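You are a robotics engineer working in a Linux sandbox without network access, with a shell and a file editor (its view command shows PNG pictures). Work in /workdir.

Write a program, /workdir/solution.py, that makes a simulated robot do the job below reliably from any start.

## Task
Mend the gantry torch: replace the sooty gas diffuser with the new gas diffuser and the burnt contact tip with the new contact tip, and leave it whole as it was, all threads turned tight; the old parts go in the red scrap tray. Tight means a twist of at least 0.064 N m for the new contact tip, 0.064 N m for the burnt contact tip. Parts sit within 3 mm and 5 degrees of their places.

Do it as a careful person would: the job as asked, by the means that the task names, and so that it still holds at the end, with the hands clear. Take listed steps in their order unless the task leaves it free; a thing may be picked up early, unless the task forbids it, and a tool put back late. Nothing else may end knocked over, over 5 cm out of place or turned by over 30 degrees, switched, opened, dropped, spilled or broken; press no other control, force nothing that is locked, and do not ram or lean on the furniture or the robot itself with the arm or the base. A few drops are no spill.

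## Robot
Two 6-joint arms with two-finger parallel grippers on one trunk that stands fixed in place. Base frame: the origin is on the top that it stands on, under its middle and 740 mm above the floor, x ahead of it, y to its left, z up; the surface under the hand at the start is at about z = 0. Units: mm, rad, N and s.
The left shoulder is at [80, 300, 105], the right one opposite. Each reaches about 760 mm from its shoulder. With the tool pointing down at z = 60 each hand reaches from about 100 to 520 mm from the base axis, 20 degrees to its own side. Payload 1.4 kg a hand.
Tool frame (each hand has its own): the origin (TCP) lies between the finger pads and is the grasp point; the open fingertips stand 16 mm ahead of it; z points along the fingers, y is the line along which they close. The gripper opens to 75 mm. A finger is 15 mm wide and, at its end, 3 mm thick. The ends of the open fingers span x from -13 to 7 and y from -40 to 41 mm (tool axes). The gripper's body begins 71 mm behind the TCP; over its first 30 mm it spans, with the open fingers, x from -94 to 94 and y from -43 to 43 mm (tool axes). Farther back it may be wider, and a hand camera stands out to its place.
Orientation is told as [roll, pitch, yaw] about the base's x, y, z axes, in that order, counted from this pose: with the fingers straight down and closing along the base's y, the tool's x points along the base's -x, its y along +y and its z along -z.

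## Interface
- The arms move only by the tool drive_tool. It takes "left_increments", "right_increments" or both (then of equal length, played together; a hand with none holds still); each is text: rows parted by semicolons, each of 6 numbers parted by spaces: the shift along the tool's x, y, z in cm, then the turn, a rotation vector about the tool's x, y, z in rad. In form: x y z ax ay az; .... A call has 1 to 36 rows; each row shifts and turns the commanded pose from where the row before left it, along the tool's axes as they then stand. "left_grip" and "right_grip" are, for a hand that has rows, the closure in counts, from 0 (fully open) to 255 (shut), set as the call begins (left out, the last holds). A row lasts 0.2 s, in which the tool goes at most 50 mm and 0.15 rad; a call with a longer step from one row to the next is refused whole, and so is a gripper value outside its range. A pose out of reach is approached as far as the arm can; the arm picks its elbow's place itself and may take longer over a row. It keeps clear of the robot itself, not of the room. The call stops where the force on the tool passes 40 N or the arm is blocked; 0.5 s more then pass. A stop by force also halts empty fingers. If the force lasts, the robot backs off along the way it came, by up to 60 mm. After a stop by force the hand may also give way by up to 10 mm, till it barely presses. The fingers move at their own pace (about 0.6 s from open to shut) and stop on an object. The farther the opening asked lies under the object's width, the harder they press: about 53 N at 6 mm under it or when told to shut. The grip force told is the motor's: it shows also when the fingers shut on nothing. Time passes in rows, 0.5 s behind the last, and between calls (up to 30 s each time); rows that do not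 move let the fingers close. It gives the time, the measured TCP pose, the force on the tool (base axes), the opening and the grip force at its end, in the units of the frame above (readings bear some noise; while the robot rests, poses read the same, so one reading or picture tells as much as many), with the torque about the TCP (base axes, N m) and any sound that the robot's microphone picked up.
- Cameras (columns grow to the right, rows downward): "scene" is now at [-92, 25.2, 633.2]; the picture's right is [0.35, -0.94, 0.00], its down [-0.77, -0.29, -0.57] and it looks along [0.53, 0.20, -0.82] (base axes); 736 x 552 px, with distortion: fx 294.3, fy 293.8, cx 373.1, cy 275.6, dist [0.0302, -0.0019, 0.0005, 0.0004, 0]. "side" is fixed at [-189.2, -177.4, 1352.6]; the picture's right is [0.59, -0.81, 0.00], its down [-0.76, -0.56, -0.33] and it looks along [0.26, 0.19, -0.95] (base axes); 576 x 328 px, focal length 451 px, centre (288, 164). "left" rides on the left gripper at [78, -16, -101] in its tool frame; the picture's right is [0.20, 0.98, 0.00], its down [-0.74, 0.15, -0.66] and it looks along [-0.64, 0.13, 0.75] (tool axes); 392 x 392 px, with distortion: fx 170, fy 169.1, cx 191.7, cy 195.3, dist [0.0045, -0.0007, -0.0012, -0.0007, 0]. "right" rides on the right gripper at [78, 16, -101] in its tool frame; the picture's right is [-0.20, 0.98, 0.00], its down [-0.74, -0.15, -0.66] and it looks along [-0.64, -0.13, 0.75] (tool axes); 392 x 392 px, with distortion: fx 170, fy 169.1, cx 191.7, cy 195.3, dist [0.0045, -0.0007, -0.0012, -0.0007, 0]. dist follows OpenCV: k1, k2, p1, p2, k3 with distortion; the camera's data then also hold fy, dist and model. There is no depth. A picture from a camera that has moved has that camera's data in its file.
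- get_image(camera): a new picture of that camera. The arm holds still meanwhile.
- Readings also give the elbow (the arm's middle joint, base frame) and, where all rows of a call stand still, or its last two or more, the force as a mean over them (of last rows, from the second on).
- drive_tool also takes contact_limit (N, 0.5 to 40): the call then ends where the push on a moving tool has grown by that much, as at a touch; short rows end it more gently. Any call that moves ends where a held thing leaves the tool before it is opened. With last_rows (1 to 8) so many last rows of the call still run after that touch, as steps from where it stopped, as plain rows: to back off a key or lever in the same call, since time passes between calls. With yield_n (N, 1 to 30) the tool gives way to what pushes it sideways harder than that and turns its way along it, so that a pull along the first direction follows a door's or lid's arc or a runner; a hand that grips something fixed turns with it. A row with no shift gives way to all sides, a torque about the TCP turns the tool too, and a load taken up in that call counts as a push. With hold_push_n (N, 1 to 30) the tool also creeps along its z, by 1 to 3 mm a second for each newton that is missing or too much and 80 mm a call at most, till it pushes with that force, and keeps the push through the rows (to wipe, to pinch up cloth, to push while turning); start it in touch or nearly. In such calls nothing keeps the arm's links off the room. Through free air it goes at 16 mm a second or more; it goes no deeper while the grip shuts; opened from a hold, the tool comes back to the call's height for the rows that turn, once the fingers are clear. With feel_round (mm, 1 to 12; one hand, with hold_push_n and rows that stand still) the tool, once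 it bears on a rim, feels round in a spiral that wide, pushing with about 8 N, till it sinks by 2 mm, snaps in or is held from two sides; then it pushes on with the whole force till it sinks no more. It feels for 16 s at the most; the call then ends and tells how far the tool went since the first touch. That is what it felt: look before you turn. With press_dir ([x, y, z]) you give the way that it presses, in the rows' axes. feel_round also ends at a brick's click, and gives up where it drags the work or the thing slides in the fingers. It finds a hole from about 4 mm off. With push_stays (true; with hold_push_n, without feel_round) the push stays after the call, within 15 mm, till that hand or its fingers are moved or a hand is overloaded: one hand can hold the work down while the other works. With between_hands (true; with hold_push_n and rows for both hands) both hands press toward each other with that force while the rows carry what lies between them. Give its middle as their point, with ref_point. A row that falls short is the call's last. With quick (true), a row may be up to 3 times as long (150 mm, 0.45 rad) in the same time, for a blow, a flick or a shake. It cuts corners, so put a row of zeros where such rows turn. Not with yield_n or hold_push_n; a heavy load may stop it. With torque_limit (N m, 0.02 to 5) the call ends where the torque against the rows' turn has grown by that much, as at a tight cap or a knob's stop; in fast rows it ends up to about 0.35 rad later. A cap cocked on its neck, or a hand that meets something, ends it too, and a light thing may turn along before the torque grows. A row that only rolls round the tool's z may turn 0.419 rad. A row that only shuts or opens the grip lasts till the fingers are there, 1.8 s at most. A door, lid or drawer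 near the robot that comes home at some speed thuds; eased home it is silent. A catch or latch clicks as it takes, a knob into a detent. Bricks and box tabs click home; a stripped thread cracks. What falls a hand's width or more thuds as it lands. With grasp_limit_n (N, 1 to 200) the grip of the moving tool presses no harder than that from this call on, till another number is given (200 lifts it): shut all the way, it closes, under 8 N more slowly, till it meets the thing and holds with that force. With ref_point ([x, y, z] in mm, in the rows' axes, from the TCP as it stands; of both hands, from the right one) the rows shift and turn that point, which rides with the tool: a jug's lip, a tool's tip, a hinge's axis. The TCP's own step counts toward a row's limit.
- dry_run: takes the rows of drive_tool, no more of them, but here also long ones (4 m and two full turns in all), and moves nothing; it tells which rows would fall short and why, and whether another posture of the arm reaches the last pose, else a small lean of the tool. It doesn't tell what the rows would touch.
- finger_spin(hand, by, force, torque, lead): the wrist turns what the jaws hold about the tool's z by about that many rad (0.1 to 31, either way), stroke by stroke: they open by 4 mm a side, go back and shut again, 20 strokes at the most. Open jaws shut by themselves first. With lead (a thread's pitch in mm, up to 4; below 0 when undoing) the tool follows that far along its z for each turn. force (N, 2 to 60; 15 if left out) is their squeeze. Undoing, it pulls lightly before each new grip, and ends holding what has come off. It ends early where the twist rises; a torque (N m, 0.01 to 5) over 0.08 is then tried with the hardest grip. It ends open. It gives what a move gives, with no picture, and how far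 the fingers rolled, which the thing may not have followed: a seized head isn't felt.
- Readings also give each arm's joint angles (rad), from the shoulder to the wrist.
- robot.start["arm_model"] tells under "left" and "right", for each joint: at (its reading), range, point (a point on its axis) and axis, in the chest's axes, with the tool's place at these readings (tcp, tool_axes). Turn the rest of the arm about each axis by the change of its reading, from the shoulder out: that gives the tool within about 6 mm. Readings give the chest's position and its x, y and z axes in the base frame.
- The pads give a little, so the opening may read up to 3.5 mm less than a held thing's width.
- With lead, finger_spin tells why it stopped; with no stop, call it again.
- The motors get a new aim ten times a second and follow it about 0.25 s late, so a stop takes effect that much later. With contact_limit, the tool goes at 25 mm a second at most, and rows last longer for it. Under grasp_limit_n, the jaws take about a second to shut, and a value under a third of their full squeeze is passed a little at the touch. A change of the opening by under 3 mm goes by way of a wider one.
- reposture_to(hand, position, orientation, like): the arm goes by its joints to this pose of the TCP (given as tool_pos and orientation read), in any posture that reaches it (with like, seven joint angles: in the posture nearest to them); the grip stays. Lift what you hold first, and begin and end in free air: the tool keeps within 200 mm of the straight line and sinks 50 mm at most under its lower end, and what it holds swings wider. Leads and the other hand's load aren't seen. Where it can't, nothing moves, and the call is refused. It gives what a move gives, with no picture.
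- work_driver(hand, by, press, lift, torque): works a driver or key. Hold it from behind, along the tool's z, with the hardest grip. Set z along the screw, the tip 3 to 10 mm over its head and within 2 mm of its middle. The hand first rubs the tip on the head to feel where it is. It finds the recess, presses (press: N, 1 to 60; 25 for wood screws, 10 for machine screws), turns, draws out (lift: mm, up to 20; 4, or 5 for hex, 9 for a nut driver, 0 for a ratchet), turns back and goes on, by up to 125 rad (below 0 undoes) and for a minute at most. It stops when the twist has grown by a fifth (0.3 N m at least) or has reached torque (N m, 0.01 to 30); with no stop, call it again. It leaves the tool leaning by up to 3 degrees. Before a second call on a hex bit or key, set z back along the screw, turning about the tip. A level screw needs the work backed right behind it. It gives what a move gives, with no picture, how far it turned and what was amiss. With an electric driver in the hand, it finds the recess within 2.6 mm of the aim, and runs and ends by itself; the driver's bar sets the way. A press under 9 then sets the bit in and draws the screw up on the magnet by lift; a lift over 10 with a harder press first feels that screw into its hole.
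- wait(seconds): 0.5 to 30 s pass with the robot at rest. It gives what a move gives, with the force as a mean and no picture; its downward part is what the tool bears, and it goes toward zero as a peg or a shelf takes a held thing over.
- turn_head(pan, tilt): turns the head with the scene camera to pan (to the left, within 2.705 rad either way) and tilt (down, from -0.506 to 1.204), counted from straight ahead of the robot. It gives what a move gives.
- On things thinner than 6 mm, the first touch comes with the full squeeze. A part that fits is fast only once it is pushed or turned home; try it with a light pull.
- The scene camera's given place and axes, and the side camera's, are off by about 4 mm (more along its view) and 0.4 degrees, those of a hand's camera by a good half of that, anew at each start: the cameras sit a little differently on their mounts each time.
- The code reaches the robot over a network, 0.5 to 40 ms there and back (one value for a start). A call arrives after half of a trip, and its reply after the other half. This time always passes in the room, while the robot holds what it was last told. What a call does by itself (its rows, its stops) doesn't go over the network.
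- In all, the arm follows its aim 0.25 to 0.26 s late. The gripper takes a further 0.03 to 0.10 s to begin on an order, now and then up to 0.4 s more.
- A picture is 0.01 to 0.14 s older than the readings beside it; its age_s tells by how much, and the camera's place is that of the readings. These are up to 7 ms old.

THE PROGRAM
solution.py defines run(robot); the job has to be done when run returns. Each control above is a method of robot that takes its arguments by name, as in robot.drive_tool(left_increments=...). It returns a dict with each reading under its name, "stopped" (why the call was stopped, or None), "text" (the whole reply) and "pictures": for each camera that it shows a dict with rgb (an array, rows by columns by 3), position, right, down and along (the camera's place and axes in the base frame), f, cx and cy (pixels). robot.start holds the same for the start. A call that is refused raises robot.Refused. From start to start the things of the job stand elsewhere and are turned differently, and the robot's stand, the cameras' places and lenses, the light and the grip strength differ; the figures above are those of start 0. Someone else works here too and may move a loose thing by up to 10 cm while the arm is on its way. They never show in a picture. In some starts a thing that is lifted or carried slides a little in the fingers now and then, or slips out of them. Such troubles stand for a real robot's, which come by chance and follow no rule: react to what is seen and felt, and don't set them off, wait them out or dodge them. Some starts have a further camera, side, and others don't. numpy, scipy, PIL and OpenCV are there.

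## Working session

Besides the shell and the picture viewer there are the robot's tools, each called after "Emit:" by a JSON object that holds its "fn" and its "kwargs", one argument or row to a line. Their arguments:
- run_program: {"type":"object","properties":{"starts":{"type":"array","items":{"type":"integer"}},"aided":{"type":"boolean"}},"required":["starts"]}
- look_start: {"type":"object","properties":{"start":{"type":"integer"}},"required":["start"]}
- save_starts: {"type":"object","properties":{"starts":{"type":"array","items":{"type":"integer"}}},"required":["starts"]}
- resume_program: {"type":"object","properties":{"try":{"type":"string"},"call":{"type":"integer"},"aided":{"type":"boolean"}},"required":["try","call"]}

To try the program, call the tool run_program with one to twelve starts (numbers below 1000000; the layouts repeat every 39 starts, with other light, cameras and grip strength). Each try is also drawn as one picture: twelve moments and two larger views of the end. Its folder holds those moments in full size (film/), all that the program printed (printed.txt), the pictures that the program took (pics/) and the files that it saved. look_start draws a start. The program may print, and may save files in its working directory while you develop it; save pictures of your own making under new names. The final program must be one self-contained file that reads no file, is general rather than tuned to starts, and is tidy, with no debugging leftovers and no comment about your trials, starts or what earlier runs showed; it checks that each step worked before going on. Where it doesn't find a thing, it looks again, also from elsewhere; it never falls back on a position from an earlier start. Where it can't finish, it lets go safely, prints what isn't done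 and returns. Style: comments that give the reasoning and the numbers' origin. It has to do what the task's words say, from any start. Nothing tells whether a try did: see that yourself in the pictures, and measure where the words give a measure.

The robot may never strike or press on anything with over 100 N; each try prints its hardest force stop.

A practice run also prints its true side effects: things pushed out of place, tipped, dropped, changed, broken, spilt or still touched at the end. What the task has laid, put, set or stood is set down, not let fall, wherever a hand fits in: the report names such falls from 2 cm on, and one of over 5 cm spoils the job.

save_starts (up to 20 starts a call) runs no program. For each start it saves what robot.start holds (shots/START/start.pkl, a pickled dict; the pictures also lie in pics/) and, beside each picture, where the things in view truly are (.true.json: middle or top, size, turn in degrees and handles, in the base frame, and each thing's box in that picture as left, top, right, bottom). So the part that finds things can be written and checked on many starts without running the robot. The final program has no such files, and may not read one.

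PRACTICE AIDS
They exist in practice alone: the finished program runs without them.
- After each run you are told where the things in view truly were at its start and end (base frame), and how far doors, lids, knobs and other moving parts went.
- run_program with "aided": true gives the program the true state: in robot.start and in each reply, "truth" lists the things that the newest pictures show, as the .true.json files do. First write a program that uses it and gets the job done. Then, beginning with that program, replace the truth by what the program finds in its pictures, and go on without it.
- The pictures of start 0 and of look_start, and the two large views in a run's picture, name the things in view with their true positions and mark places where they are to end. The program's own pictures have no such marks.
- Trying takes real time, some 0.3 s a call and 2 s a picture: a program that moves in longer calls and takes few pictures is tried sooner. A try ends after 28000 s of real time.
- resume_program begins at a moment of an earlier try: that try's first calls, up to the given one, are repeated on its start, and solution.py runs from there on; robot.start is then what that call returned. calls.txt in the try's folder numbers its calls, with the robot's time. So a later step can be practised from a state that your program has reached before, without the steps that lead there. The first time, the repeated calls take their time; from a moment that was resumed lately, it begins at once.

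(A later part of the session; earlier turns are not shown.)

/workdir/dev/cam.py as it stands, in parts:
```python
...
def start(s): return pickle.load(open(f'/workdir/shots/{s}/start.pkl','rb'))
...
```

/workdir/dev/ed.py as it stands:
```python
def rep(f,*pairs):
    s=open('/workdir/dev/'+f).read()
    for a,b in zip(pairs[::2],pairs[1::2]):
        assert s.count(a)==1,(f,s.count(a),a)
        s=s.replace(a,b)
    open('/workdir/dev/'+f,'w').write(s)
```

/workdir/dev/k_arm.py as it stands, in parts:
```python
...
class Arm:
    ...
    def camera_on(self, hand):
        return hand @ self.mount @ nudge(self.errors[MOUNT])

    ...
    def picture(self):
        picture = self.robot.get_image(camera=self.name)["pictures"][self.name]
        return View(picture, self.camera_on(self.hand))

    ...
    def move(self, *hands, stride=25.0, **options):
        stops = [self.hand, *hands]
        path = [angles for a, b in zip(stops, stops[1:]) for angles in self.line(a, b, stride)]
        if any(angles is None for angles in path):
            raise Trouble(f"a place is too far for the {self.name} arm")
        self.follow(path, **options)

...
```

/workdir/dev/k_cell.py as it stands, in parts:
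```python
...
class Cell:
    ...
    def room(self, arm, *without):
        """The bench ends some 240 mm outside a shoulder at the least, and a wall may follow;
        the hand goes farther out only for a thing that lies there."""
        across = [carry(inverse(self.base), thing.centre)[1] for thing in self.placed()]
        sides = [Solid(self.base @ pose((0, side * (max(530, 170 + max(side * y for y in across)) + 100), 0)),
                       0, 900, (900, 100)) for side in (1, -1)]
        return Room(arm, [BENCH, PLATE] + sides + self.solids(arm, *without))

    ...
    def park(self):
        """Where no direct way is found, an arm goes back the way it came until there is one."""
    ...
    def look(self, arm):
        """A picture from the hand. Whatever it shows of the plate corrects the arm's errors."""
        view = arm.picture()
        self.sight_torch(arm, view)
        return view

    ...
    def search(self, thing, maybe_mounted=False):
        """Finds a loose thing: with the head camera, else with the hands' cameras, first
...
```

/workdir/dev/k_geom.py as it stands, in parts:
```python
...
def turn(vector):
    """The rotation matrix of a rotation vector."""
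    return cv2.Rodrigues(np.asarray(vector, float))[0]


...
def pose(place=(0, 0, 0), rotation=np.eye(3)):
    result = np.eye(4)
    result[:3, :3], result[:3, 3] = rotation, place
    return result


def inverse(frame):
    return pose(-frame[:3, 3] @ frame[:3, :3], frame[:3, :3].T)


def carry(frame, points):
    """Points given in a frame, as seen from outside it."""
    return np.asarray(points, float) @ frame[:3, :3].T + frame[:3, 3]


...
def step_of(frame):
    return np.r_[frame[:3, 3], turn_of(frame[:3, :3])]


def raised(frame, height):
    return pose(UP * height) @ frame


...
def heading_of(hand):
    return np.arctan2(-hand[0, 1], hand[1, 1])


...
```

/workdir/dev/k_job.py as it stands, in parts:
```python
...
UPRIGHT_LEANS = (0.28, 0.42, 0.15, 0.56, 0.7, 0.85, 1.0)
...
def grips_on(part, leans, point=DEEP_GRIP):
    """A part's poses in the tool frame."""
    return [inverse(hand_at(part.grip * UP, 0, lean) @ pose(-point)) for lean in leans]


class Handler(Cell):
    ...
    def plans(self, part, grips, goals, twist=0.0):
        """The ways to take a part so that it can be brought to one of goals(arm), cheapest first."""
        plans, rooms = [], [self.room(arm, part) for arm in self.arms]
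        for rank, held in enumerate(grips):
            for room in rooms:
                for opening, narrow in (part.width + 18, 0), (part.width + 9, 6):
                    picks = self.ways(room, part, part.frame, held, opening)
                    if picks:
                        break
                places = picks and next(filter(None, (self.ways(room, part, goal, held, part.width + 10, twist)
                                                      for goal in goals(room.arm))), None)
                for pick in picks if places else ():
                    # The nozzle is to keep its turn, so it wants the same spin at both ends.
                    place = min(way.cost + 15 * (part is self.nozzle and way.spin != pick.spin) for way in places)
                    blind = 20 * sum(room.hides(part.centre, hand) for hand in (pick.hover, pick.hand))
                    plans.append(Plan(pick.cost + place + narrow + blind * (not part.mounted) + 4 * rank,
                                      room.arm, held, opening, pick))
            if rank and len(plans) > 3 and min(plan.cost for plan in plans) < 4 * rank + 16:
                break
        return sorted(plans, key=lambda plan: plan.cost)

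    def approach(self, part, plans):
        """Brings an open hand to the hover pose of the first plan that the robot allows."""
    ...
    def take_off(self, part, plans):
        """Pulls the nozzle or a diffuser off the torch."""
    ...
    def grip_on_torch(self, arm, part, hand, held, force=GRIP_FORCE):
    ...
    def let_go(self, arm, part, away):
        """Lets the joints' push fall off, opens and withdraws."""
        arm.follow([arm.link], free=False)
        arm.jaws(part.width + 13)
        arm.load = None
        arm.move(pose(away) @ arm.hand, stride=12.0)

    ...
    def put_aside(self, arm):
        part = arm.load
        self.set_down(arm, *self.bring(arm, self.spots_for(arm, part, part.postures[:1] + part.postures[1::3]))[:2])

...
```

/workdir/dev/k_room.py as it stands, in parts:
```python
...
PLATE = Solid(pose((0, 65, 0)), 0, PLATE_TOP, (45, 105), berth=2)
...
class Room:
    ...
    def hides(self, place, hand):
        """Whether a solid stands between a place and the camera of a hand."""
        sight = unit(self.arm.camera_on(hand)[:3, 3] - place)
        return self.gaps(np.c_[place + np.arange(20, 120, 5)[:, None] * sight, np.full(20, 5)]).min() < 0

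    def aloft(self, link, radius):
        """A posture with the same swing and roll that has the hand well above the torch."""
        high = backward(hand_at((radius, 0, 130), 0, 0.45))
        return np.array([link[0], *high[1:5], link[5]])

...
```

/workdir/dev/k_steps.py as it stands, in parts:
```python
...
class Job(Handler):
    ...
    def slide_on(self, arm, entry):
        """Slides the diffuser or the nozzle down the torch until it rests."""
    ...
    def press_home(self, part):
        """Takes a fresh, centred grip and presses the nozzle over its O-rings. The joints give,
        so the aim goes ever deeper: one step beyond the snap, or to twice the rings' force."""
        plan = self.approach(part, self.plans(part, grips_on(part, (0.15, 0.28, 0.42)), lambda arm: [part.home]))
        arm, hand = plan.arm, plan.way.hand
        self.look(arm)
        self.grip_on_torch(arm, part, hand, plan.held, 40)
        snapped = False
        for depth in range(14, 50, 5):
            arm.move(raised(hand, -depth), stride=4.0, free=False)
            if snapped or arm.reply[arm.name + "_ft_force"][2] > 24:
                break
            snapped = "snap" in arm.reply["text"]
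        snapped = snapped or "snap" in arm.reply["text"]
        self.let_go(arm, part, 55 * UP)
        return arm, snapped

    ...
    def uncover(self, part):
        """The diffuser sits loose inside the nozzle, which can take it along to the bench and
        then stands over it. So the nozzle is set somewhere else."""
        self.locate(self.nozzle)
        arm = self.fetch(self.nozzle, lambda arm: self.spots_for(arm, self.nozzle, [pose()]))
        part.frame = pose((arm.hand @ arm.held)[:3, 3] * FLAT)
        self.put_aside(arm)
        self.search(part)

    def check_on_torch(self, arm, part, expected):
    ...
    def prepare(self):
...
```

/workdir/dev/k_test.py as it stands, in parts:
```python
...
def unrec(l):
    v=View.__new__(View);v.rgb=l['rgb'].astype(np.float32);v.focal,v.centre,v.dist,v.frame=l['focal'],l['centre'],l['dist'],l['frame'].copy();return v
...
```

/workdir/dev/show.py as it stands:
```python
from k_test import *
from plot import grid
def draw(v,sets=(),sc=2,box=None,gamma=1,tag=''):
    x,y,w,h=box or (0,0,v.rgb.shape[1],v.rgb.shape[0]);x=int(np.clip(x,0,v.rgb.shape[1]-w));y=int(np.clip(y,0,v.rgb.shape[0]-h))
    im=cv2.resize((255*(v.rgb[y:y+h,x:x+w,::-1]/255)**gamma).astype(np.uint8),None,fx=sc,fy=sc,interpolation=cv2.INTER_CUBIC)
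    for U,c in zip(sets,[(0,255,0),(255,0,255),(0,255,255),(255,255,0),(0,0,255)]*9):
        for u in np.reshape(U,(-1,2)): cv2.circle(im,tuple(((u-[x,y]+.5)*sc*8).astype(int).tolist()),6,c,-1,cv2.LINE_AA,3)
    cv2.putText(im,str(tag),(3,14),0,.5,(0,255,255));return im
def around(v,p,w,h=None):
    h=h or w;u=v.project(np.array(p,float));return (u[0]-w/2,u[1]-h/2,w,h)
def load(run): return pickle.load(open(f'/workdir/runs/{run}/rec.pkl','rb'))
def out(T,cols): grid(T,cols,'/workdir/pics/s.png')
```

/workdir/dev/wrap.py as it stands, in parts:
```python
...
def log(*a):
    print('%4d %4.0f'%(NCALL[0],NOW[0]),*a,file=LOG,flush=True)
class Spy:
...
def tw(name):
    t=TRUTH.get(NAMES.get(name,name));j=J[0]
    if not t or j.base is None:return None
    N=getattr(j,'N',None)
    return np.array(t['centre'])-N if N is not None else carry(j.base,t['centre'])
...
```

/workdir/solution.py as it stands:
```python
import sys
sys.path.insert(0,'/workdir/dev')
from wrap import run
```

```bash
cd /workdir/dev; cat > e.py <<'E'
import ed
ed.rep('k_steps.py','''        snapped = False
        for depth in range(14, 50, 5):
            arm.move(raised(hand, -depth), stride=4.0, free=False)
            if snapped or arm.reply[arm.name + "_ft_force"][2] > 24:
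                break
            snapped = "snap" in arm.reply["text"]
''','''        gripped, snapped = arm.hand, False
        for depth in range(14, 50, 5):
            arm.move(raised(hand, -depth), stride=4.0, free=False)
            if snapped or arm.reply[arm.name + "_ft_force"][2] > 24:
                break
            snapped = "snap" in arm.reply["text"]
            # The wrist gives too, which would cock the nozzle; so the aim tilts against that.
            hand = hand @ pose(rotation=turn(-LEFTWARD * step_of(inverse(gripped) @ arm.hand)[3:]))
''','''        part.frame = pose((arm.hand @ arm.held)[:3, 3] * FLAT)
        self.put_aside(arm)
        self.search(part)
''','''        part.frame = pose((arm.hand @ arm.held)[:3, 3] * FLAT)  # keeps that place free
        try:
            self.put_aside(arm)
        finally:
            part.frame = None
        self.search(part)
''')
E
python3 e.py
```

```text
(no output)
```

Emit:
{"fn": "run_program", "kwargs": {
  "starts": [99,91,105,106,107,109,110,111,112,113,114,115],
  "aided": true
}}

```text
start 99: the program ran to its end; ended at 1054 s after 473 calls; force stops 0; side effects: none; picture: runs/045_start99/film.png
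truly, at the start (base frame, mm): new gas diffuser middle [147.0, 83.0, 10.0], turned 8.0 degrees; new contact tip middle [347.0, -121.0, 23.0], turned 115.0 degrees; long copper nozzle middle [280.0, 10.0, 103.0], turned -90.0 degrees; scrap top [270.0, 310.0, 4.0], turned -90.0 degrees; red scrap tray middle [270.0, 310.0, 16.0], turned -90.0 degrees; leaflet middle [503.0, 37.0, 133.0], turned -83.0 degrees
truly, at the end (base frame, mm): new gas diffuser middle [280.0, 10.0, 89.0], turned -11.0 degrees; new contact tip middle [280.0, 10.0, 117.0], turned 135.0 degrees; long copper nozzle middle [281.0, 9.0, 103.0], turned -74.0 degrees; sooty gas diffuser middle [272.0, 282.0, 14.0], turned -15.0 degrees; burnt contact tip middle [268.0, 341.0, 27.0], turned 53.0 degrees; scrap top [270.0, 310.0, 4.0], turned -90.0 degrees; red scrap tray middle [270.0, 310.0, 16.0], turned -90.0 degrees
The torch is mended.
calls 473 pics 47 time 1052.3 cpu 63

start 91: the program ran to its end; ended at 1168 s after 525 calls; force stops 0; side effects: none; picture: runs/045_start91/film.png
truly, at the start (base frame, mm): new gas diffuser middle [184.0, 42.0, 10.0], turned 38.0 degrees; new contact tip middle [304.0, -172.0, 23.0], turned -103.0 degrees; long copper nozzle middle [280.0, -40.0, 103.0], turned -90.0 degrees; scrap top [270.0, 260.0, 4.0], turned -90.0 degrees; red scrap tray middle [270.0, 260.0, 16.0], turned -90.0 degrees; leaflet middle [474.0, -77.0, 133.0], turned -87.0 degrees
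truly, at the end (base frame, mm): long copper nozzle middle [281.0, -39.0, 104.0], turned -100.0 degrees; sooty gas diffuser middle [272.0, 230.0, 14.0], turned -31.0 degrees; burnt contact tip middle [270.0, 289.0, 27.0], turned 29.0 degrees; scrap top [270.0, 260.0, 4.0], turned -90.0 degrees; red scrap tray middle [270.0, 260.0, 16.0], turned -90.0 degrees; leaflet middle [474.0, -77.0, 133.0], turned -87.0 degrees
Trouble in the step 'take the nozzle off': the right arm stopped: stopped in row 10 (right hand): the held thing left the tool; the commanded pose is now the measured one
Trouble in the step 'put the nozzle back on': the nozzle is not home
Trouble in the step 'put the nozzle back on': the nozzle is not home
The torch is mended.
calls 525 pics 53 time 1167.1 cpu 66

start 105: the program ran to its end; ended at 1040 s after 473 calls; force stops 0; side effects: none; picture: runs/045_start105/film.png
truly, at the start (base frame, mm): new gas diffuser middle [357.0, -194.0, 10.0], turned 85.0 degrees; new contact tip middle [238.0, -217.0, 23.0], turned -18.0 degrees; long copper nozzle middle [280.0, -40.0, 103.0], turned -90.0 degrees; scrap top [270.0, 260.0, 4.0], turned -90.0 degrees; red scrap tray middle [270.0, 260.0, 16.0], turned -90.0 degrees; leaflet middle [507.0, 95.0, 133.0], turned -100.0 degrees
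truly, at the end (base frame, mm): new gas diffuser middle [280.0, -40.0, 89.0], turned 162.0 degrees; new contact tip middle [280.0, -40.0, 117.0], turned 10.0 degrees; long copper nozzle middle [280.0, -40.0, 103.0], turned -91.0 degrees; sooty gas diffuser middle [278.0, 294.0, 14.0], turned -91.0 degrees; burnt contact tip middle [259.0, 217.0, 10.0], turned -54.0 degrees; scrap top [277.0, 263.0, 4.0], turned -91.0 degrees; red scrap tray middle [277.0, 263.0, 16.0], turned -91.0 degrees; leaflet middle [507.0, 95.0, 133.0], turned -100.0 degrees
The torch is mended.
calls 473 pics 49 time 1039.0 cpu 62

start 106: the program ran to its end; ended at 1027 s after 468 calls; force stops 0; side effects: none; picture: runs/045_start106/film.png
truly, at the start (base frame, mm): new gas diffuser middle [212.0, -221.0, 10.0], turned 74.0 degrees; new contact tip middle [151.0, -186.0, 23.0], turned -91.0 degrees; long copper nozzle middle [280.0, -140.0, 103.0], turned -90.0 degrees; scrap top [270.0, 160.0, 4.0], turned -90.0 degrees; red scrap tray middle [270.0, 160.0, 16.0], turned -90.0 degrees; leaflet middle [509.0, -9.0, 133.0], turned -88.0 degrees
truly, at the end (base frame, mm): new gas diffuser middle [280.0, -140.0, 89.0], turned 118.0 degrees; long copper nozzle middle [281.0, -139.0, 104.0], turned -92.0 degrees; sooty gas diffuser middle [273.0, 188.0, 14.0], turned -32.0 degrees; burnt contact tip middle [273.0, 130.0, 27.0], turned -1.0 degrees; scrap top [270.0, 160.0, 4.0], turned -90.0 degrees; red scrap tray middle [270.0, 160.0, 16.0], turned -90.0 degrees
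The torch is mended.
calls 468 pics 47 time 1025.9 cpu 60

start 107: the program ran to its end; ended at 994 s after 451 calls; force stops 0; side effects: none; picture: runs/045_start107/film.png
truly, at the start (base frame, mm): new gas diffuser middle [206.0, 3.0, 10.0], turned 163.0 degrees; new contact tip middle [172.0, 68.0, 23.0], turned -157.0 degrees; long copper nozzle middle [280.0, 60.0, 103.0], turned -90.0 degrees; scrap top [270.0, 360.0, 4.0], turned -90.0 degrees; red scrap tray middle [270.0, 360.0, 16.0], turned -90.0 degrees; leaflet middle [494.0, 117.0, 133.0], turned -108.0 degrees
truly, at the end (base frame, mm): new gas diffuser middle [280.0, 60.0, 89.0], turned 177.0 degrees; new contact tip middle [280.0, 60.0, 117.0], turned -142.0 degrees; long copper nozzle middle [280.0, 60.0, 103.0], turned -90.0 degrees; sooty gas diffuser middle [271.0, 332.0, 14.0], turned 2.0 degrees; burnt contact tip middle [271.0, 391.0, 27.0], turned 29.0 degrees; scrap top [270.0, 360.0, 4.0], turned -90.0 degrees; red scrap tray middle [270.0, 360.0, 16.0], turned -90.0 degrees; leaflet middle [494.0, 117.0, 133.0], turned -108.0 degrees
The torch is mended.
calls 451 pics 47 time 992.4 cpu 60

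start 109: the program ran to its end; ended at 1122 s after 505 calls; force stops 0; side effects: none; picture: runs/045_start109/film.png
truly, at the start (base frame, mm): new gas diffuser middle [179.0, -236.0, 10.0], turned 7.0 degrees; new contact tip middle [281.0, -12.0, 23.0], turned 32.0 degrees; long copper nozzle middle [280.0, 60.0, 103.0], turned -90.0 degrees; scrap top [270.0, 360.0, 4.0], turned -90.0 degrees; red scrap tray middle [270.0, 360.0, 16.0], turned -90.0 degrees; leaflet middle [442.0, 92.0, 133.0], turned -89.0 degrees
truly, at the end (base frame, mm): new gas diffuser middle [280.0, 60.0, 89.0], turned -54.0 degrees; new contact tip middle [280.0, 60.0, 117.0], turned 42.0 degrees; long copper nozzle middle [280.0, 60.0, 103.0], turned -89.0 degrees; sooty gas diffuser middle [274.0, 363.0, 14.0], turned 0.0 degrees; burnt contact tip middle [252.0, 402.0, 10.0], turned 65.0 degrees; scrap top [270.0, 360.0, 4.0], turned -90.0 degrees; red scrap tray middle [270.0, 360.0, 16.0], turned -90.0 degrees; leaflet middle [442.0, 92.0, 133.0], turned -89.0 degrees
Trouble in the step 'fit the new gas diffuser': the right hand does not get to its place
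Trouble in the step 'fit the new gas diffuser': the right hand does not get to its place
The torch is mended.
calls 505 pics 53 time 1120.5 cpu 73

start 110: the program ran to its end; ended at 1341 s after 642 calls; force stops 0; side effects: none; picture: runs/045_start110/film.png
truly, at the start (base frame, mm): new gas diffuser middle [236.0, -255.0, 10.0], turned 18.0 degrees; new contact tip middle [175.0, -7.0, 23.0], turned -3.0 degrees; long copper nozzle middle [280.0, -40.0, 103.0], turned -90.0 degrees; scrap top [270.0, 260.0, 4.0], turned -90.0 degrees; red scrap tray middle [270.0, 260.0, 16.0], turned -90.0 degrees; leaflet middle [495.0, 74.0, 133.0], turned -103.0 degrees
truly, at the end (base frame, mm): new gas diffuser middle [280.0, -40.0, 89.0], turned 84.0 degrees; new contact tip middle [280.0, -40.0, 117.0], turned -26.0 degrees; long copper nozzle middle [281.0, -40.0, 104.0], turned -95.0 degrees; sooty gas diffuser middle [272.0, 290.0, 14.0], turned -99.0 degrees; burnt contact tip middle [270.0, 232.0, 27.0], turned -59.0 degrees; scrap top [274.0, 258.0, 4.0], turned -90.0 degrees; red scrap tray middle [274.0, 258.0, 16.0], turned -90.0 degrees
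Trouble in the step 'take the nozzle off': the right arm stopped: stopped in row 12 (right hand): the held thing left the tool; the commanded pose is now the measured one
Trouble in the step 'put the nozzle back on': the nozzle is not home
The torch is mended.
calls 642 pics 55 time 1339.2 cpu 71

start 111: the program ran to its end; ended at 1015 s after 447 calls; force stops 0; side effects: none; picture: runs/045_start111/film.png
truly, at the start (base frame, mm): new gas diffuser middle [118.0, -148.0, 10.0], turned -20.0 degrees; new contact tip middle [31.0, -119.0, 23.0], turned -138.0 degrees; long copper nozzle middle [180.0, -40.0, 103.0], turned -90.0 degrees; burnt contact tip middle [180.0, -40.0, 117.0], turned -90.0 degrees; scrap top [170.0, 260.0, 4.0], turned -90.0 degrees; leaflet middle [377.0, 46.0, 133.0], turned -90.0 degrees; red scrap tray middle [170.0, 260.0, 16.0], turned -90.0 degrees
truly, at the end (base frame, mm): new gas diffuser middle [180.0, -40.0, 89.0], turned 11.0 degrees; new contact tip middle [180.0, -40.0, 117.0], turned 133.0 degrees; long copper nozzle middle [181.0, -40.0, 103.0], turned -90.0 degrees; sooty gas diffuser middle [169.0, 232.0, 14.0], turned 45.0 degrees; burnt contact tip middle [180.0, 211.0, 10.0], turned 79.0 degrees; scrap top [170.0, 260.0, 4.0], turned -90.0 degrees; red scrap tray middle [170.0, 260.0, 16.0], turned -90.0 degrees; leaflet middle [377.0, 46.0, 133.0], turned -90.0 degrees
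The torch is mended.
calls 447 pics 46 time 1013.6 cpu 70

start 112: the program ran to its end; ended at 1258 s after 594 calls; force stops 0; side effects: none; picture: runs/045_start112/film.png
truly, at the start (base frame, mm): new gas diffuser middle [328.0, -175.0, 10.0], turned -65.0 degrees; new contact tip middle [352.0, 18.0, 23.0], turned -160.0 degrees; long copper nozzle middle [280.0, -40.0, 103.0], turned -90.0 degrees; scrap top [270.0, 260.0, 4.0], turned -90.0 degrees; red scrap tray middle [270.0, 260.0, 16.0], turned -90.0 degrees; leaflet middle [517.0, -22.0, 133.0], turned -77.0 degrees
truly, at the end (base frame, mm): new gas diffuser middle [280.0, -40.0, 89.0], turned -49.0 degrees; new contact tip middle [280.0, -40.0, 117.0], turned 157.0 degrees; long copper nozzle middle [280.0, -39.0, 103.0], turned -91.0 degrees; sooty gas diffuser middle [270.0, 292.0, 14.0], turned -91.0 degrees; burnt contact tip middle [268.0, 233.0, 27.0], turned -1.0 degrees; scrap top [270.0, 260.0, 4.0], turned -90.0 degrees; red scrap tray middle [270.0, 260.0, 16.0], turned -90.0 degrees
Trouble in the step 'put the nozzle back on': the nozzle is not home
The torch is mended.
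calls 594 pics 53 time 1256.4 cpu 63

start 113: the program ran to its end; ended at 1132 s after 522 calls; force stops 0; side effects: none; picture: runs/045_start113/film.png
truly, at the start (base frame, mm): new gas diffuser middle [293.0, -234.0, 10.0], turned -131.0 degrees; new contact tip middle [261.0, -144.0, 31.0], turned -171.0 degrees; long copper nozzle middle [280.0, -140.0, 103.0], turned -90.0 degrees; scrap top [270.0, 160.0, 4.0], turned -90.0 degrees; red scrap tray middle [270.0, 160.0, 16.0], turned -90.0 degrees; leaflet middle [515.0, -10.0, 133.0], turned -81.0 degrees
truly, at the end (base frame, mm): new gas diffuser middle [280.0, -140.0, 89.0], turned -119.0 degrees; new contact tip middle [280.0, -140.0, 117.0], turned -138.0 degrees; long copper nozzle middle [281.0, -139.0, 104.0], turned -91.0 degrees; sooty gas diffuser middle [279.0, 160.0, 14.0], turned -47.0 degrees; burnt contact tip middle [278.0, 130.0, 27.0], turned -2.0 degrees; scrap top [270.0, 160.0, 4.0], turned -90.0 degrees; red scrap tray middle [270.0, 160.0, 16.0], turned -90.0 degrees
Trouble in the step 'put the nozzle back on': the nozzle can't be brought to its place
The torch is mended.
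calls 522 pics 55 time 1130.5 cpu 69

start 114: the program ran to its end; ended at 994 s after 455 calls; force stops 0; side effects: none; picture: runs/045_start114/film.png
truly, at the start (base frame, mm): new gas diffuser middle [146.0, -40.0, 10.0], turned -111.0 degrees; new contact tip middle [256.0, -231.0, 23.0], turned 104.0 degrees; long copper nozzle middle [280.0, -40.0, 103.0], turned -90.0 degrees; scrap top [270.0, 260.0, 4.0], turned -90.0 degrees; red scrap tray middle [270.0, 260.0, 16.0], turned -90.0 degrees; leaflet middle [519.0, 70.0, 133.0], turned -99.0 degrees
truly, at the end (base frame, mm): new gas diffuser middle [280.0, -40.0, 89.0], turned -94.0 degrees; new contact tip middle [280.0, -40.0, 117.0], turned 167.0 degrees; long copper nozzle middle [280.0, -40.0, 103.0], turned -90.0 degrees; sooty gas diffuser middle [271.0, 291.0, 14.0], turned -14.0 degrees; burnt contact tip middle [267.0, 233.0, 27.0], turned 2.0 degrees; scrap top [271.0, 260.0, 4.0], turned -90.0 degrees; red scrap tray middle [271.0, 260.0, 16.0], turned -90.0 degrees
The torch is mended.
calls 455 pics 47 time 992.5 cpu 59

start 115: the program ran to its end; ended at 1066 s after 487 calls; force stops 0; side effects: none; picture: runs/045_start115/film.png
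truly, at the start (base frame, mm): new gas diffuser middle [352.0, -25.0, 10.0], turned 109.0 degrees; new contact tip middle [312.0, -187.0, 23.0], turned -20.0 degrees; long copper nozzle middle [280.0, -40.0, 103.0], turned -90.0 degrees; burnt contact tip middle [280.0, -40.0, 117.0], turned -90.0 degrees; scrap top [270.0, 260.0, 4.0], turned -90.0 degrees; red scrap tray middle [270.0, 260.0, 16.0], turned -90.0 degrees; leaflet middle [514.0, 97.0, 133.0], turned -88.0 degrees
truly, at the end (base frame, mm): new gas diffuser middle [280.0, -40.0, 89.0], turned 112.0 degrees; new contact tip middle [280.0, -40.0, 117.0], turned -8.0 degrees; long copper nozzle middle [281.0, -39.0, 103.0], turned -88.0 degrees; sooty gas diffuser middle [272.0, 291.0, 14.0], turned -76.0 degrees; burnt contact tip middle [269.0, 232.0, 27.0], turned -1.0 degrees; scrap top [271.0, 260.0, 4.0], turned -90.0 degrees; red scrap tray middle [271.0, 260.0, 16.0], turned -90.0 degrees; leaflet middle [514.0, 97.0, 133.0], turned -88.0 degrees
Trouble in the step 'put the nozzle back on': the nozzle is not home
The torch is mended.
calls 487 pics 50 time 1064.8 cpu 64
```

```bash
cd /workdir/dev; for d in ../runs/045*; do echo $d; awk '/fit_nozzle =/{p=1} p' $d/log.txt | grep -A7 "approach nozzle.*\(22[0-9]\|23[0-9]\)\.[0-9] *\]" | grep "shut_on\|let_go\|snap\|TROUBLE\|oor\|fit_nozzle \[" | cut -c1-120; done
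```

```text
../runs/045_start105
 459 1012 shut_on r [ -2.1  -3.3 134.3] h45 l0.28 o26.9 F[-0.7  1.  -0.4]
 464 1024    !! drive_tool ['heard: snap'] None
 465 1027 let_go r [ -2.5  -2.5 123.7] h45 l0.29 o26.9 foot  F[-0.3 -0.6 13.9]
 469 1032 fit_nozzle [-0.4 -0.4  0.4 -0.6  0.1  0. ] 119
../runs/045_start106
 452  992 shut_on r [ -3.9  -2.  134.6] h29 l0.43 o27.5 F[ 0.7 -0.3 -0.8]
 460 1015    !! drive_tool ['heard: snap'] None
 460 1015 let_go r [ -1.3  -0.8 123.5] h30 l0.43 o27.5 foot  F[-6.9 -4.7 21.5]
 464 1020 fit_nozzle [-0.5 -0.2  1.3 -0.1  0.5  0. ] 125
../runs/045_start107
 439  972 shut_on l [ -1.7   3.1 135.6] h-45 l0.29 o27.1 F[-0.3 -1.1  1.4]
 442  978    !! drive_tool ['heard: snap'] None
 443  980 let_go l [ -2.8   2.5 125.2] h-45 l0.30 o27.1 foot  F[-0.6  0.  11. ]
 447  986 fit_nozzle [-0.1  0.1  0.6 -0.3  0.4 -0. ] 121
../runs/045_start109
 493 1100 shut_on l [ -1.7   2.3 134.9] h-45 l0.28 o26.8 F[ 0.5  0.8 -0.5]
 496 1106    !! drive_tool ['heard: snap'] None
 497 1108 let_go l [ -2.4   2.4 124.1] h-44 l0.29 o26.8 foot  F[-1.1  1.7  9.4]
 501 1114 fit_nozzle [-0.2 -0.1  0.2 -0.2  0.2 -0. ] 114
../runs/045_start110
 604 1256 shut_on r [ -1.5  -3.4 134.1] h59 l0.43 o27.7 F[-1.2 -0.3 -0.4]
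 612 1279 let_go r [ -2.2  -1.5 126.8] h59 l0.43 o27.5 foot  F[-5.8 -6.1 16.6]
 616 1284 TROUBLE the nozzle is not home
 629 1314 shut_on r [ -2.8  -2.5 128.4] h31 l0.42 o27.8 F[-0.5  0.1 -0.6]
 633 1324    !! drive_tool ['heard: snap'] None
 634 1327 let_go r [ -2.2  -3.1 124.9] h30 l0.42 o27.6 foot  F[-2.5 -4.  14. ]
 638 1333 fit_nozzle [-0.8 -0.5  1.7 -0.1  0.9  0. ] 122
../runs/045_start111
 435  992 shut_on r [ -2.2  -2.3 134.7] h59 l0.28 o27.5 F[0.8 0.5 0.7]
 438  998    !! drive_tool ['heard: snap'] None
 439 1001 let_go r [ -2.4  -1.5 124.7] h60 l0.29 o27.5 foot  F[-0.3 -1.  10.7]
 443 1006 fit_nozzle [-0.2  0.4 -0.7  0.2  0.2  0. ] 110
../runs/045_start112
 551 1159 shut_on r [ -3.2  -3.1 133.7] h45 l0.42 o26.6 F[-0.4 -0.1 -0.4]
 559 1183 let_go r [ -2.2  -1.7 128.7] h45 l0.42 o26.6 foot  F[-5.7 -6.6 18.6]
 563 1188 TROUBLE the nozzle is not home
 578 1221 shut_on r [ -2.7  -2.7 128.4] h60 l0.42 o27.4 F[ 1.9  0.2 -0.5]
 586 1245    !! drive_tool ['heard: snap'] None
 586 1245 let_go r [ -3.5  -2.  121.9] h60 l0.42 o27.4 foot  F[-4.2 -8.5 16.8]
 590 1250 fit_nozzle [-0.2  0.   0.2 -0.5 -0.4 -0. ] 122
../runs/045_start113
 506 1098 shut_on r [ -3.3  -1.  134.2] h30 l0.42 o27.6 F[ 0.5 -1.8 -0.4]
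 514 1119    !! drive_tool ['heard: snap'] None
 514 1119 let_go r [ -0.9   0.4 121.7] h30 l0.42 o27.6 foot  F[-6.1 -4.  22.1]
 518 1125 fit_nozzle [-0.5 -0.2  1.3 -0.3  0.5  0. ] 124
../runs/045_start114
 442  969 shut_on r [ -3.2  -2.2 134.7] h45 l0.43 o27.0 F[ 0.   0.2 -1.2]
 446  978    !! drive_tool ['heard: snap'] None
 447  981 let_go r [ -2.1  -2.1 124.4] h45 l0.45 o27.0 foot  F[-3.7 -3.7  8.9]
 451  986 fit_nozzle [-0.3 -0.2 -0.2 -0.2  0.2 -0. ] 119
../runs/045_start115
 475 1043 shut_on r [ -1.7  -3.4 127.5] h60 l0.42 o27.4 F[-0.4  0.1 -0.6]
 478 1050    !! drive_tool ['heard: snap'] None
 479 1053 let_go r [ -2.5  -2.7 124.6] h60 l0.43 o27.4 foot  F[-4.1 -4.2  8.8]
 483 1058 fit_nozzle [ 0.1  0.2 -0.2 -0.1 -0.2  0. ] 124
../runs/045_start91
 457 1010 shut_on r [ -1.8  -3.  133.7] h44 l0.42 o27.4 F[-0.8 -1.1  0. ]
 465 1033 let_go r [ -2.3  -2.9 127.1] h44 l0.42 o27.3 foot  F[-7.1 -7.3 16. ]
 469 1038 TROUBLE the nozzle is not home
 484 1072 shut_on l [ -1.4   3.7 129.3] h-60 l0.42 o27.7 F[-0.1 -0.5 -0.4]
 492 1096 let_go l [ -0.2   0.7 127.5] h-59 l0.43 o27.6 foot  F[-3.7  4.  17.1]
 496 1101 TROUBLE the nozzle is not home
 509 1131 shut_on r [ -1.8  -4.1 129.6] h59 l0.42 o27.3 F[-1.4 -0.7 -0.1]
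 516 1151    !! drive_tool ['heard: snap'] None
 517 1155 let_go r [ -1.8  -0.3 126. ] h60 l0.42 o27.2 foot  F[-4.9 -6.2 17.3]
 521 1161 fit_nozzle [-0.2 -0.   0.5 -0.3 -0.  -0. ] 114
../runs/045_start99
 460 1028 shut_on l [ -2.4   2.8 134. ] h-60 l0.42 o26.9 F[ 0.4 -1.2  1.1]
 464 1038    !! drive_tool ['heard: snap'] None
 465 1040 let_go l [ -2.1   0.9 123.2] h-60 l0.42 o26.9 foot  F[-3.2  3.9  8.1]
 469 1045 fit_nozzle [-0.5 -0.2  0.8  0.3  0.1  0. ] 121
```

```bash
cd /workdir/dev; sed -n '/fit_diffuser =/,/fit_tip =/p' ../runs/045_start109/log.txt | grep -v "sees scrap\|sees tip rack\|sees burnt\|sees sooty\|sees noz\|sees new con" | cut -c1-220 | head -36;  awk '/fit_nozzle =/{p=1} p' ../runs/045_start113/log.txt | grep -v "sees scrap\|sees tip rack\|sees burnt\|sees sooty" | cut -c1-200 | head -40
```

```text
 197  466 fit_diffuser ========
 200  470 sees new gas diffuser [-100.5 -296.9   10. ] up fit1.03 err [ 0.5 -0.9  0. ]
 200  470 survey #22
 203  480 approach new gas diffuser cost15 op38 arc0 r [-104.8 -295.9   96.3] h-14 l0.28 o37.8
 204  480 sight_torch #23 False r [-104.8 -295.9   96.3] h-14 l0.28 o37.8 sd4.0
 204  480 sees new gas diffuser [ -93.3 -298.8   10. ] up fit1.03 err [ 7.7 -2.8  0. ]
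 206  484 sight_torch #24 False r [ -98.1 -298.5   45.1] h-14 l0.27 o37.8 sd4.3
 206  484 sees new gas diffuser NO (true [-101. -296.   10.])
 215  499 TROUBLE the right hand does not get to its place
 215  499 settle [ 4.4  2.4 -3.7] [ 4.4  2.2 -3.7] [ 4.4  1.9 -3.8] [ 4.8  1.8 -2.9] [ 4.6  2.5 -3.1] [ 4.5  2.1 -3.1] [ 4.5  2.4 -3.2] [ 5.1  1.9 -3. ] [ 4.4  1.9 -3.2]
 215  499 recover ========
 220  510 fit_diffuser ========
 221  510 sees new gas diffuser [-100.5 -296.8   10. ] up fit1.03 err [ 0.5 -0.8  0. ]
 221  510 survey #25
 224  522 approach new gas diffuser cost16 op38 arc0 r [-102.4 -293.8   95.4] h-60 l0.28 o37.5
 225  522 sight_torch #26 False r [-102.4 -293.8   95.4] h-60 l0.28 o37.5 sd4.3
 225  522 sees new gas diffuser [ -96.1 -301.1   10. ] up fit1.03 err [ 4.9 -5.1  0. ]
 227  526 sight_torch #27 False r [ -99.9 -298.8   44.2] h-59 l0.28 o37.5 sd4.5
 227  526 sees new gas diffuser [ -94.4 -301.6   10. ] up fit0.67 err [ 6.6 -5.6  0. ]
 236  541 TROUBLE the right hand does not get to its place
 236  541 settle [ 4.2  2.1 -3.6] [ 4.3  1.8 -3.6] [ 4.2  2.  -3.5] [ 4.   2.  -3.9] [ 4.   1.9 -3.7] [ 4.   2.  -3.7] [ 4.7  2.2 -2.7] [ 4.2  2.  -3.5] [ 5.   2.1 -2.6]
 236  541 recover ========
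 241  555 fit_diffuser ========
 242  555 sees new gas diffuser [-100.5 -296.8   10. ] up fit1.03 err [ 0.5 -0.8  0. ]
 242  555 survey #28
 245  568 approach new gas diffuser cost16 op38 arc0 r [ -98.  -300.8   95.4] h119 l0.28 o37.6
 246  568 sight_torch #29 True r [-102.  -300.4   91.4] h119 l0.28 o37.6 sd1.1
 246  568 sees new gas diffuser [-102.3 -296.3   10. ] up fit1.03 err [-1.3 -0.3  0. ]
 248  572 sight_torch #30 True r [-101.1 -299.2   45. ] h119 l0.28 o37.6 sd1.1
 248  572 sees new gas diffuser [-101.4 -295.7   10. ] up fit0.82 err [-0.4  0.3 -0. ]
 254  583 shut_on r [-100.1 -298.9   19.9] h120 l0.28 o19.0 F[-0.1  1.1 -0.1]
 255  586 lift r [ -98.9 -298.1   95.5] h120 l0.28 o19.0
 258  593 sight_torch #31 True r [ -5.    0.7 149.3] h60 l0.30 o19.0 sd0.3 load err [-0.3  0.8  0.4]
 258  593 measure_load [ 0.  -0.3  0.7 -0.  -0.   0. ] 19 -> err [-0.1  0.7  1.1]
 258  593 bring r [ -5.    0.7 149.3] h60 l0.30 o19.0 goal [ 0.  0. 79.]
 260  596 sight_torch #32 True r [ -4.5  -2.6 120.9] h59 l0.27 o19.0 sd0.2 load err [0.4 0.2 0.7]
 428  945 fit_nozzle ========
 431  951 sees nozzle [-134.7  136.4   38. ] up fit1.04 err [-0.7  0.4  0. ]
 431  951 survey #42
 435  964 approach nozzle cost5 op45 arc0 r [-138.8  138.   130.4] h45 l0.25 o45.0
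 436  964 sight_torch #43 True r [-137.9  137.5  130.7] h45 l0.25 o45.0 sd0.3
 436  964 sees nozzle [-134.1  136.7   38. ] up fit1.02 err [-0.1  0.7  0. ]
 438  967 sight_torch #44 True r [-134.7  137.8   97.8] h44 l0.26 o45.0 sd0.3
 438  967 sees nozzle [-133.5  137.1   38. ] up fit0.99 err [0.5 1.1 0. ]
 447  982 settle [-0.7 -1.5  4.1] [-0.4 -0.7  3.7] [0.4 1.4 3.9] [0.1 1.6 3.5] [-0.8  0.1  3.1] [-0.3  0.4  2.4] [-0.3  0.3  2.4] [-0.5 -0.7  1.5] [-0.1  0.1  0.6]
 448  984 shut_on r [-136.2  135.5   59.2] h44 l0.26 o26.8 F[-1.1 -2.   0.5]
 449  987 lift r [-134.6  136.8  133.4] h44 l0.26 o26.8
 449  987 TROUBLE the nozzle can't be brought to its place
 449  987 recover ========
 456 1004 sight_torch #45 True r [ 83.9 -90.1 133.8] h44 l0.27 o26.8 sd0.2 load err [1.1 0.1 0.6]
 456 1004 measure_load [-0.3  0.  -0.7 -0.   0.1 -0. ] 90 -> err [ 0.9 -0.1 -0.1]
 456 1004 bring r [ 83.9 -90.1 133.8] h44 l0.27 o26.8 goal [ 91.  -86.7   0. ]
 458 1010 let_go r [ 69.7 -93.7  60.6] h44 l0.23 o26.8 foot [ 69.3 -92.3   0.6] F[-5.3 -0.6 -0.5]
 463 1020 fit_nozzle ========
 464 1020 sees nozzle [ 74.3 -90.6  38. ] up fit1.00 err [-0.7  0.4  0. ]
 464 1020 survey #46
 467 1027 approach nozzle cost4 op45 arc0 r [ 66.8 -92.2 136.2] h29 l0.28 o45.9
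 468 1027 sight_torch #47 True r [ 66.8 -92.2 136.2] h29 l0.28 o45.9 sd0.2
 468 1027 sees nozzle [ 74.7 -91.3  38. ] up fit1.02 err [-0.3 -0.3  0. ]
 470 1030 sight_torch #48 True r [ 69.7 -93.3  98.8] h30 l0.28 o45.9 sd0.2
 470 1030 sees nozzle [ 75.3 -90.8  38. ] up fit1.01 err [0.3 0.2 0. ]
 473 1037 shut_on r [ 72.6 -91.9  59.5] h30 l0.29 o27.7 F[-0.7  0.   0.2]
 474 1039 lift r [ 72.  -92.9 132.8] h30 l0.29 o27.7
 477 1044 sight_torch #49 True r [ -0.3   0.1 226.4] h30 l0.31 o27.7 sd0.2 load err [ 0.4 -0.2 -0. ]
 477 1044 measure_load [ 0.3  0.3  0.9  0.3 -0.1  0. ] 89 -> err [0.5 0.  0.8]
 477 1044 bring r [ -0.3   0.1 226.4] h30 l0.31 o27.7 goal [ 0.  0. 65.]
 479 1047 sight_torch #50 True r [ -4.8   0.4 203.6] h29 l0.28 o27.7 sd0.2 load err [-0.3 -0.1 -0.1]
 492 1068 foot_height [-0.  -0.2 92.1] F[-0.8 -0.8 -3.1]
 492 1068 foot_height [-0.  -0.2 92.1] F[-0.8 -0.8 -3.1]
 493 1070 foot_height [-0.5  1.  76.5] F[-2.  -0.6  0.5]
 493 1070 let_go r [ -3.7  -0.6 135.1] h30 l0.30 o27.7 foot [-0.5  1.  76.5] F[-2.  -0.6  0.5]
 501 1089 approach nozzle cost11 op45 arc0 r [ -3.8   2.7 233.3] h30 l0.43 o45.4
 502 1089 sight_torch #51 True r [ -3.8   2.3 233.1] h30 l0.43 o45.4 sd0.2
 506 1098 shut_on r [ -3.3  -1.  134.2] h30 l0.42 o27.6 F[ 0.5 -1.8 -0.4]
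 514 1119    !! drive_tool ['heard: snap'] None
 514 1119 let_go r [ -0.9   0.4 121.7] h30 l0.42 o27.6 foot  F[-6.1 -4.  22.1]
```

```bash
cd /workdir/dev; cat > t24.py <<'E'
from k_steps import *
from show import load,unrec
import glob,re,sys
np.set_printoptions(precision=1,suppress=True,linewidth=200)
R=[]
for d in sorted(glob.glob('/workdir/runs/04[1-5]_start*')):
    T=open(d+'/log.txt').read().split('\n');L=load(d.split('/')[-1])
    for i,l in enumerate(T):
        m=re.search(r'approach (.*) cost',l)
        if not m:continue
        n=m.group(1);k=[j for j in range(i+1,min(i+6,len(T))) if 'sight_torch' in T[j]]
        if len(k)<2 or 'sees '+n not in T[k[0]+1] or 'NO' in T[k[0]+1]:continue
        r=L[int(re.search(r'#(\d+)',T[k[0]]).group(1))];v=unrec(r)
        sd=float(T[k[1]].split('sd')[1].split()[0]);ok='True' in T[k[0]],'True' in T[k[1]]
        c=carry(inverse(v.frame),(0,65,8));c=c[:2]/max(c[2],1)
        R.append((sd,d[-12:],n,ok,c,r['hand'][:3,3],T[k[0]+1].split('err')[1]))
R.sort(key=lambda r:-r[0])
print(len(R))
for r in R[:32]:print(*r)
for lim in .8,1,1.2,1.5,2:
    a=[r for r in R if abs(r[4]).max()<lim];b=[r for r in R if abs(r[4]).max()>=lim]
    print(lim,len(a),sum(any(r[3]) for r in a),len(b),sum(any(r[3]) for r in b))
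E
OMP_NUM_THREADS=1 python3 t24.py; cat probe_pull.py | head -40
```

```text
194
4.5 /043_start92 new gas diffuser (False, False) [ 2.7 -1.5] [ -30.  -225.9   98.2]  [-8.1  1.6  0. ]
4.5 045_start109 new gas diffuser (False, False) [ 206.7 -261. ] [-102.4 -293.8   95.4]  [ 4.9 -5.1  0. ]
4.3 045_start109 new gas diffuser (False, False) [ 2.6 -0.9] [-104.8 -295.9   96.3]  [ 7.7 -2.8  0. ]
4.0 /042_start71 new gas diffuser (False, False) [ 3.7 -2.8] [ -45.1 -214.3   99.6]  [1.  0.4 0. ]
4.0 /042_start78 new gas diffuser (False, False) [ 1.9 -0.6] [ -41.1 -264.8   94.9]  [ 1.9 -2.3  0. ]
3.2 /042_start70 new gas diffuser (False, False) [ 2.7 -1. ] [-104.5 -296.    96.5]  [0.3 0.3 0. ]
2.2 /043_start86 new contact tip (False, False) [ 2.8 -2.2] [  77.6 -210.    66.4]  [-0.4 -2.2 -0.5]
2.2 /044_start93 new contact tip (False, False) [ 2.1 -1.3] [  99.9 -165.   102.4]  [ 1.5 -0.7 -0.5]
2.0 /042_start79 new contact tip (False, False) [-0.1  0.5] [-149.3  -17.4   93.3]  [ 2.2  2.2 -0.5]
1.8 /043_start87 new gas diffuser (False, False) [0.1 0.1] [-169.6  -81.1   98.8]  [-1.3 -0.7  0. ]
1.7 044_start101 new contact tip (False, False) [ -33.2 -246.5] [ -78.4 -287.1  107.6]  [ 2.6 -1.  -0.5]
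1.7 045_start105 new gas diffuser (False, False) [ 6. -4.] [ 106.7 -243.    96. ]  [ 0.3 -0.8  0. ]
1.6 /043_start82 new gas diffuser (False, False) [ 160.2 -217.3] [ -79.5 -214.3   94.9]  [ 0.3 -0.5  0. ]
1.5 /041_start63 nozzle (False, False) [ 1.8 -0.8] [ 118.2 -264.5  131.8]  [0.4 0.1 0. ]
1.5 /042_start77 new gas diffuser (False, False) [ 8.2 -7.3] [-159.9   16.8   93.5]  [-0.4 -3.8  0. ]
1.5 /042_start79 new contact tip (False, False) [ 14.2 -10.5] [  70.2 -229.3   93. ]  [ 1.6 -1.2 -0.5]
1.4 044_start101 new gas diffuser (False, False) [ 2.9 -3. ] [-108.8  -99.8   93.8]  [ 1.4 -1.6  0. ]
1.4 045_start110 new gas diffuser (False, False) [ 2.4 -1.3] [ -44.9 -214.4   98. ]  [-0.9 -1.3  0. ]
1.4 045_start111 new contact tip (False, False) [-2.1 -1.1] [-146.3  -79.8  103.3]  [-4.8  1.5 -0.5]
1.3 /041_start56 new gas diffuser (False, False) [ 2.6 -2.1] [ -35.7 -174.8   95.6]  [-0.2  0.4  0. ]
1.3 /042_start72 new contact tip (False, False) [-2.2 -1.1] [-146.1  -83.2  101. ]  [-0.7  0.7 -0.5]
1.2 /041_start66 new gas diffuser (True, False) [ 1.7 -1. ] [  80.3 -151.4  100.9]  [ 0.3 -0.1  0. ]
1.2 /042_start78 new gas diffuser (True, True) [0.4 0.2] [ -38.6 -265.7   95.4]  [ 0.3 -1.5  0. ]
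1.2 /043_start81 new gas diffuser (True, True) [ 0.5 -0.3] [ 164.6 -225.2   98.8]  [0.3 3.9 0. ]
1.2 /043_start86 new gas diffuser (True, False) [ 1.5 -0.5] [ -60.5 -208.3   95.7]  [ 0.7 -1.5  0. ]
1.2 /043_start90 new contact tip (False, False) [ -18.  -269.4] [ -52.6 -265.6  104. ]  [ 2.3 -1.8 -0.5]
1.2 045_start105 new gas diffuser (True, False) [ 1.7 -1. ] [  80.1 -154.1   97.9]  [ 0.3 -0.5  0. ]
1.2 045_start114 nozzle (False, False) [ 1.6 -1. ] [ 119.8 -161.1  135.3]  [1.  0.3 0. ]
1.1 /041_start61 new contact tip (False, False) [ 156.1 -210.1] [-166.7 -162.5  107.7]  [ 0.9 -1.1 -0.5]
1.1 045_start109 new gas diffuser (True, True) [-0.5  0.2] [-102.  -300.4   91.4]  [-1.3 -0.3  0. ]
1.0 /041_start60 new gas diffuser (True, False) [-0.6 -0.2] [-134.5   69.9   90.5]  [ 0.2 -0.   0. ]
1.0 /042_start78 new contact tip (False, False) [ 1.5 -1.8] [ 35.6 -95.4 102.6]  [-0.4 -2.3 -0.5]
0.8 98 96 96 69
1 125 123 69 42
1.2 141 139 53 26
1.5 156 154 38 11
2 170 164 24 1
from wrap import *
import wrap
def probe(j):
    j.prepare()
    part=j.nozzle
    j.locate(part)
    plans = j.plans(part, grips_on(part, UPRIGHT_LEANS[:4]), lambda arm: j.spots_for(arm, part, [pose()]))
    plan=j.approach(part,plans);arm,way=plan.arm,plan.way
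    j.look(arm);j.grip_on_torch(arm,part,way.hand,plan.held)
    h0=arm.hand
    def rep(tag):
        d=arm.hand[:3,3]-h0[:3,3];hd=heading_of(h0);R=turn(UP*-hd)
        F=R@j.base[:3,:3]@np.array(arm.reply[arm.name+'_ft_force'])
        tilt=np.degrees(R@turn_of(arm.hand[:3,:3]@h0[:3,:3].T))
        hear='pop' in arm.reply['text']
        arm.picture()
        n=TRUTH.get('long copper nozzle')
        print(tag,'d',R@d,'turn',tilt,'F',F,'pop' if hear else '','noz',R@tw('nozzle'),n['tilt'],'diff',tw('sooty gas diffuser'))
    print(where(arm));rep('grip')
    for z in (10,20,30,40,55,70,97):
        arm.move(raised(way.hand,z),stride=12.,free=False);rep(z)
def run(robot):
    wrap.LOG=open('log.txt','w')
    j=J[0]=Job(Spy(robot));j.lost_over_torch=False
    for t in robot.start.get('truth') or []:
        if t['name']=='long copper nozzle':j.N=np.array(t['centre'])*FLAT
    probe(j)
```

```bash
cd /workdir/dev; cat > e.py <<'E'
import ed
ed.rep('k_room.py','''    def aloft(self, link, radius):
''','''    def shows_plate(self, hand):
        """Whether a hand's camera sees enough of the plate to measure the arm's errors. Its
        picture reaches 1.15 times the depth to each side, and the plate is 210 mm long."""
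        x, y, depth = carry(inverse(self.arm.camera_on(hand)), PLATE.frame[:3, 3])
        return max(abs(x), abs(y)) < 1.5 * depth

    def aloft(self, link, radius):
''')
ed.rep('k_job.py','''                    blind = 20 * sum(room.hides(part.centre, hand) for hand in (pick.hover, pick.hand))
''','''                    blind = (20 * sum(room.hides(part.centre, hand) for hand in (pick.hover, pick.hand))
                             + 7 * (not room.shows_plate(pick.hover)))
''')
E
python3 e.py
cat > probe_press.py <<'E'
from wrap import *
import wrap
def press(j,part,tilt,side,leans):
    plan = j.approach(part, j.plans(part, grips_on(part, leans), lambda arm: [part.home]))
    arm, hand = plan.arm, plan.way.hand
    j.look(arm);j.grip_on_torch(arm, part, hand, plan.held, 40)
    gripped, snapped = arm.hand, False;R=turn(-UP*heading_of(gripped));M=[]
    for depth in range(14, 50, 5):
        arm.move(raised(hand, -depth), stride=4.0, free=False)
        F=j.base[:3,:3]@np.array(arm.reply[arm.name + "_ft_force"])
        give=step_of(inverse(gripped) @ arm.hand)
        M.append('%.0f,%.0f,%.0f/%.0f%s'%(*(R@F),100*give[4],'*' if 'snap' in arm.reply['text'] else ''))
        if snapped or F[2] > 24:break
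        snapped = "snap" in arm.reply["text"]
        hand = pose(side*F*FLAT)@hand @ pose(rotation=turn(-tilt*LEFTWARD * give[3:]))
    j.let_go(arm, part, 55 * UP);arm.picture()
    print('t%d s%.1f'%(tilt,side),arm.name[0],'h%d'%np.degrees(heading_of(gripped)),' '.join(M),tw('nozzle'),TRUTH['long copper nozzle']['tilt'])
def probe(j):
    j.prepare();part=j.nozzle
    for tilt,side in (0,0),(1,1.5),(0,1.5),(1,1.5),(0,1.5):
        j.park();part.frame=part.home
        plans = j.plans(part, grips_on(part, UPRIGHT_LEANS[:4]), lambda arm: [part.home])
        arm=j.take_off(part,plans);j.slide_on(arm,99);j.park()
        press(j,part,tilt,side,(.42,))
    j.park()
def run(robot):
    wrap.LOG=open('log.txt','w')
    j=J[0]=Job(Spy(robot));j.lost_over_torch=False
    for t in robot.start.get('truth') or []:
        if t['name']=='long copper nozzle':j.N=np.array(t['centre'])*FLAT
    try:probe(j)
    except Trouble as e:print('trouble',e)
E
printf "import sys\nsys.path.insert(0,'/workdir/dev')\nfrom probe_press import run\n" > ../solution.py
```

```text
(no output)
```

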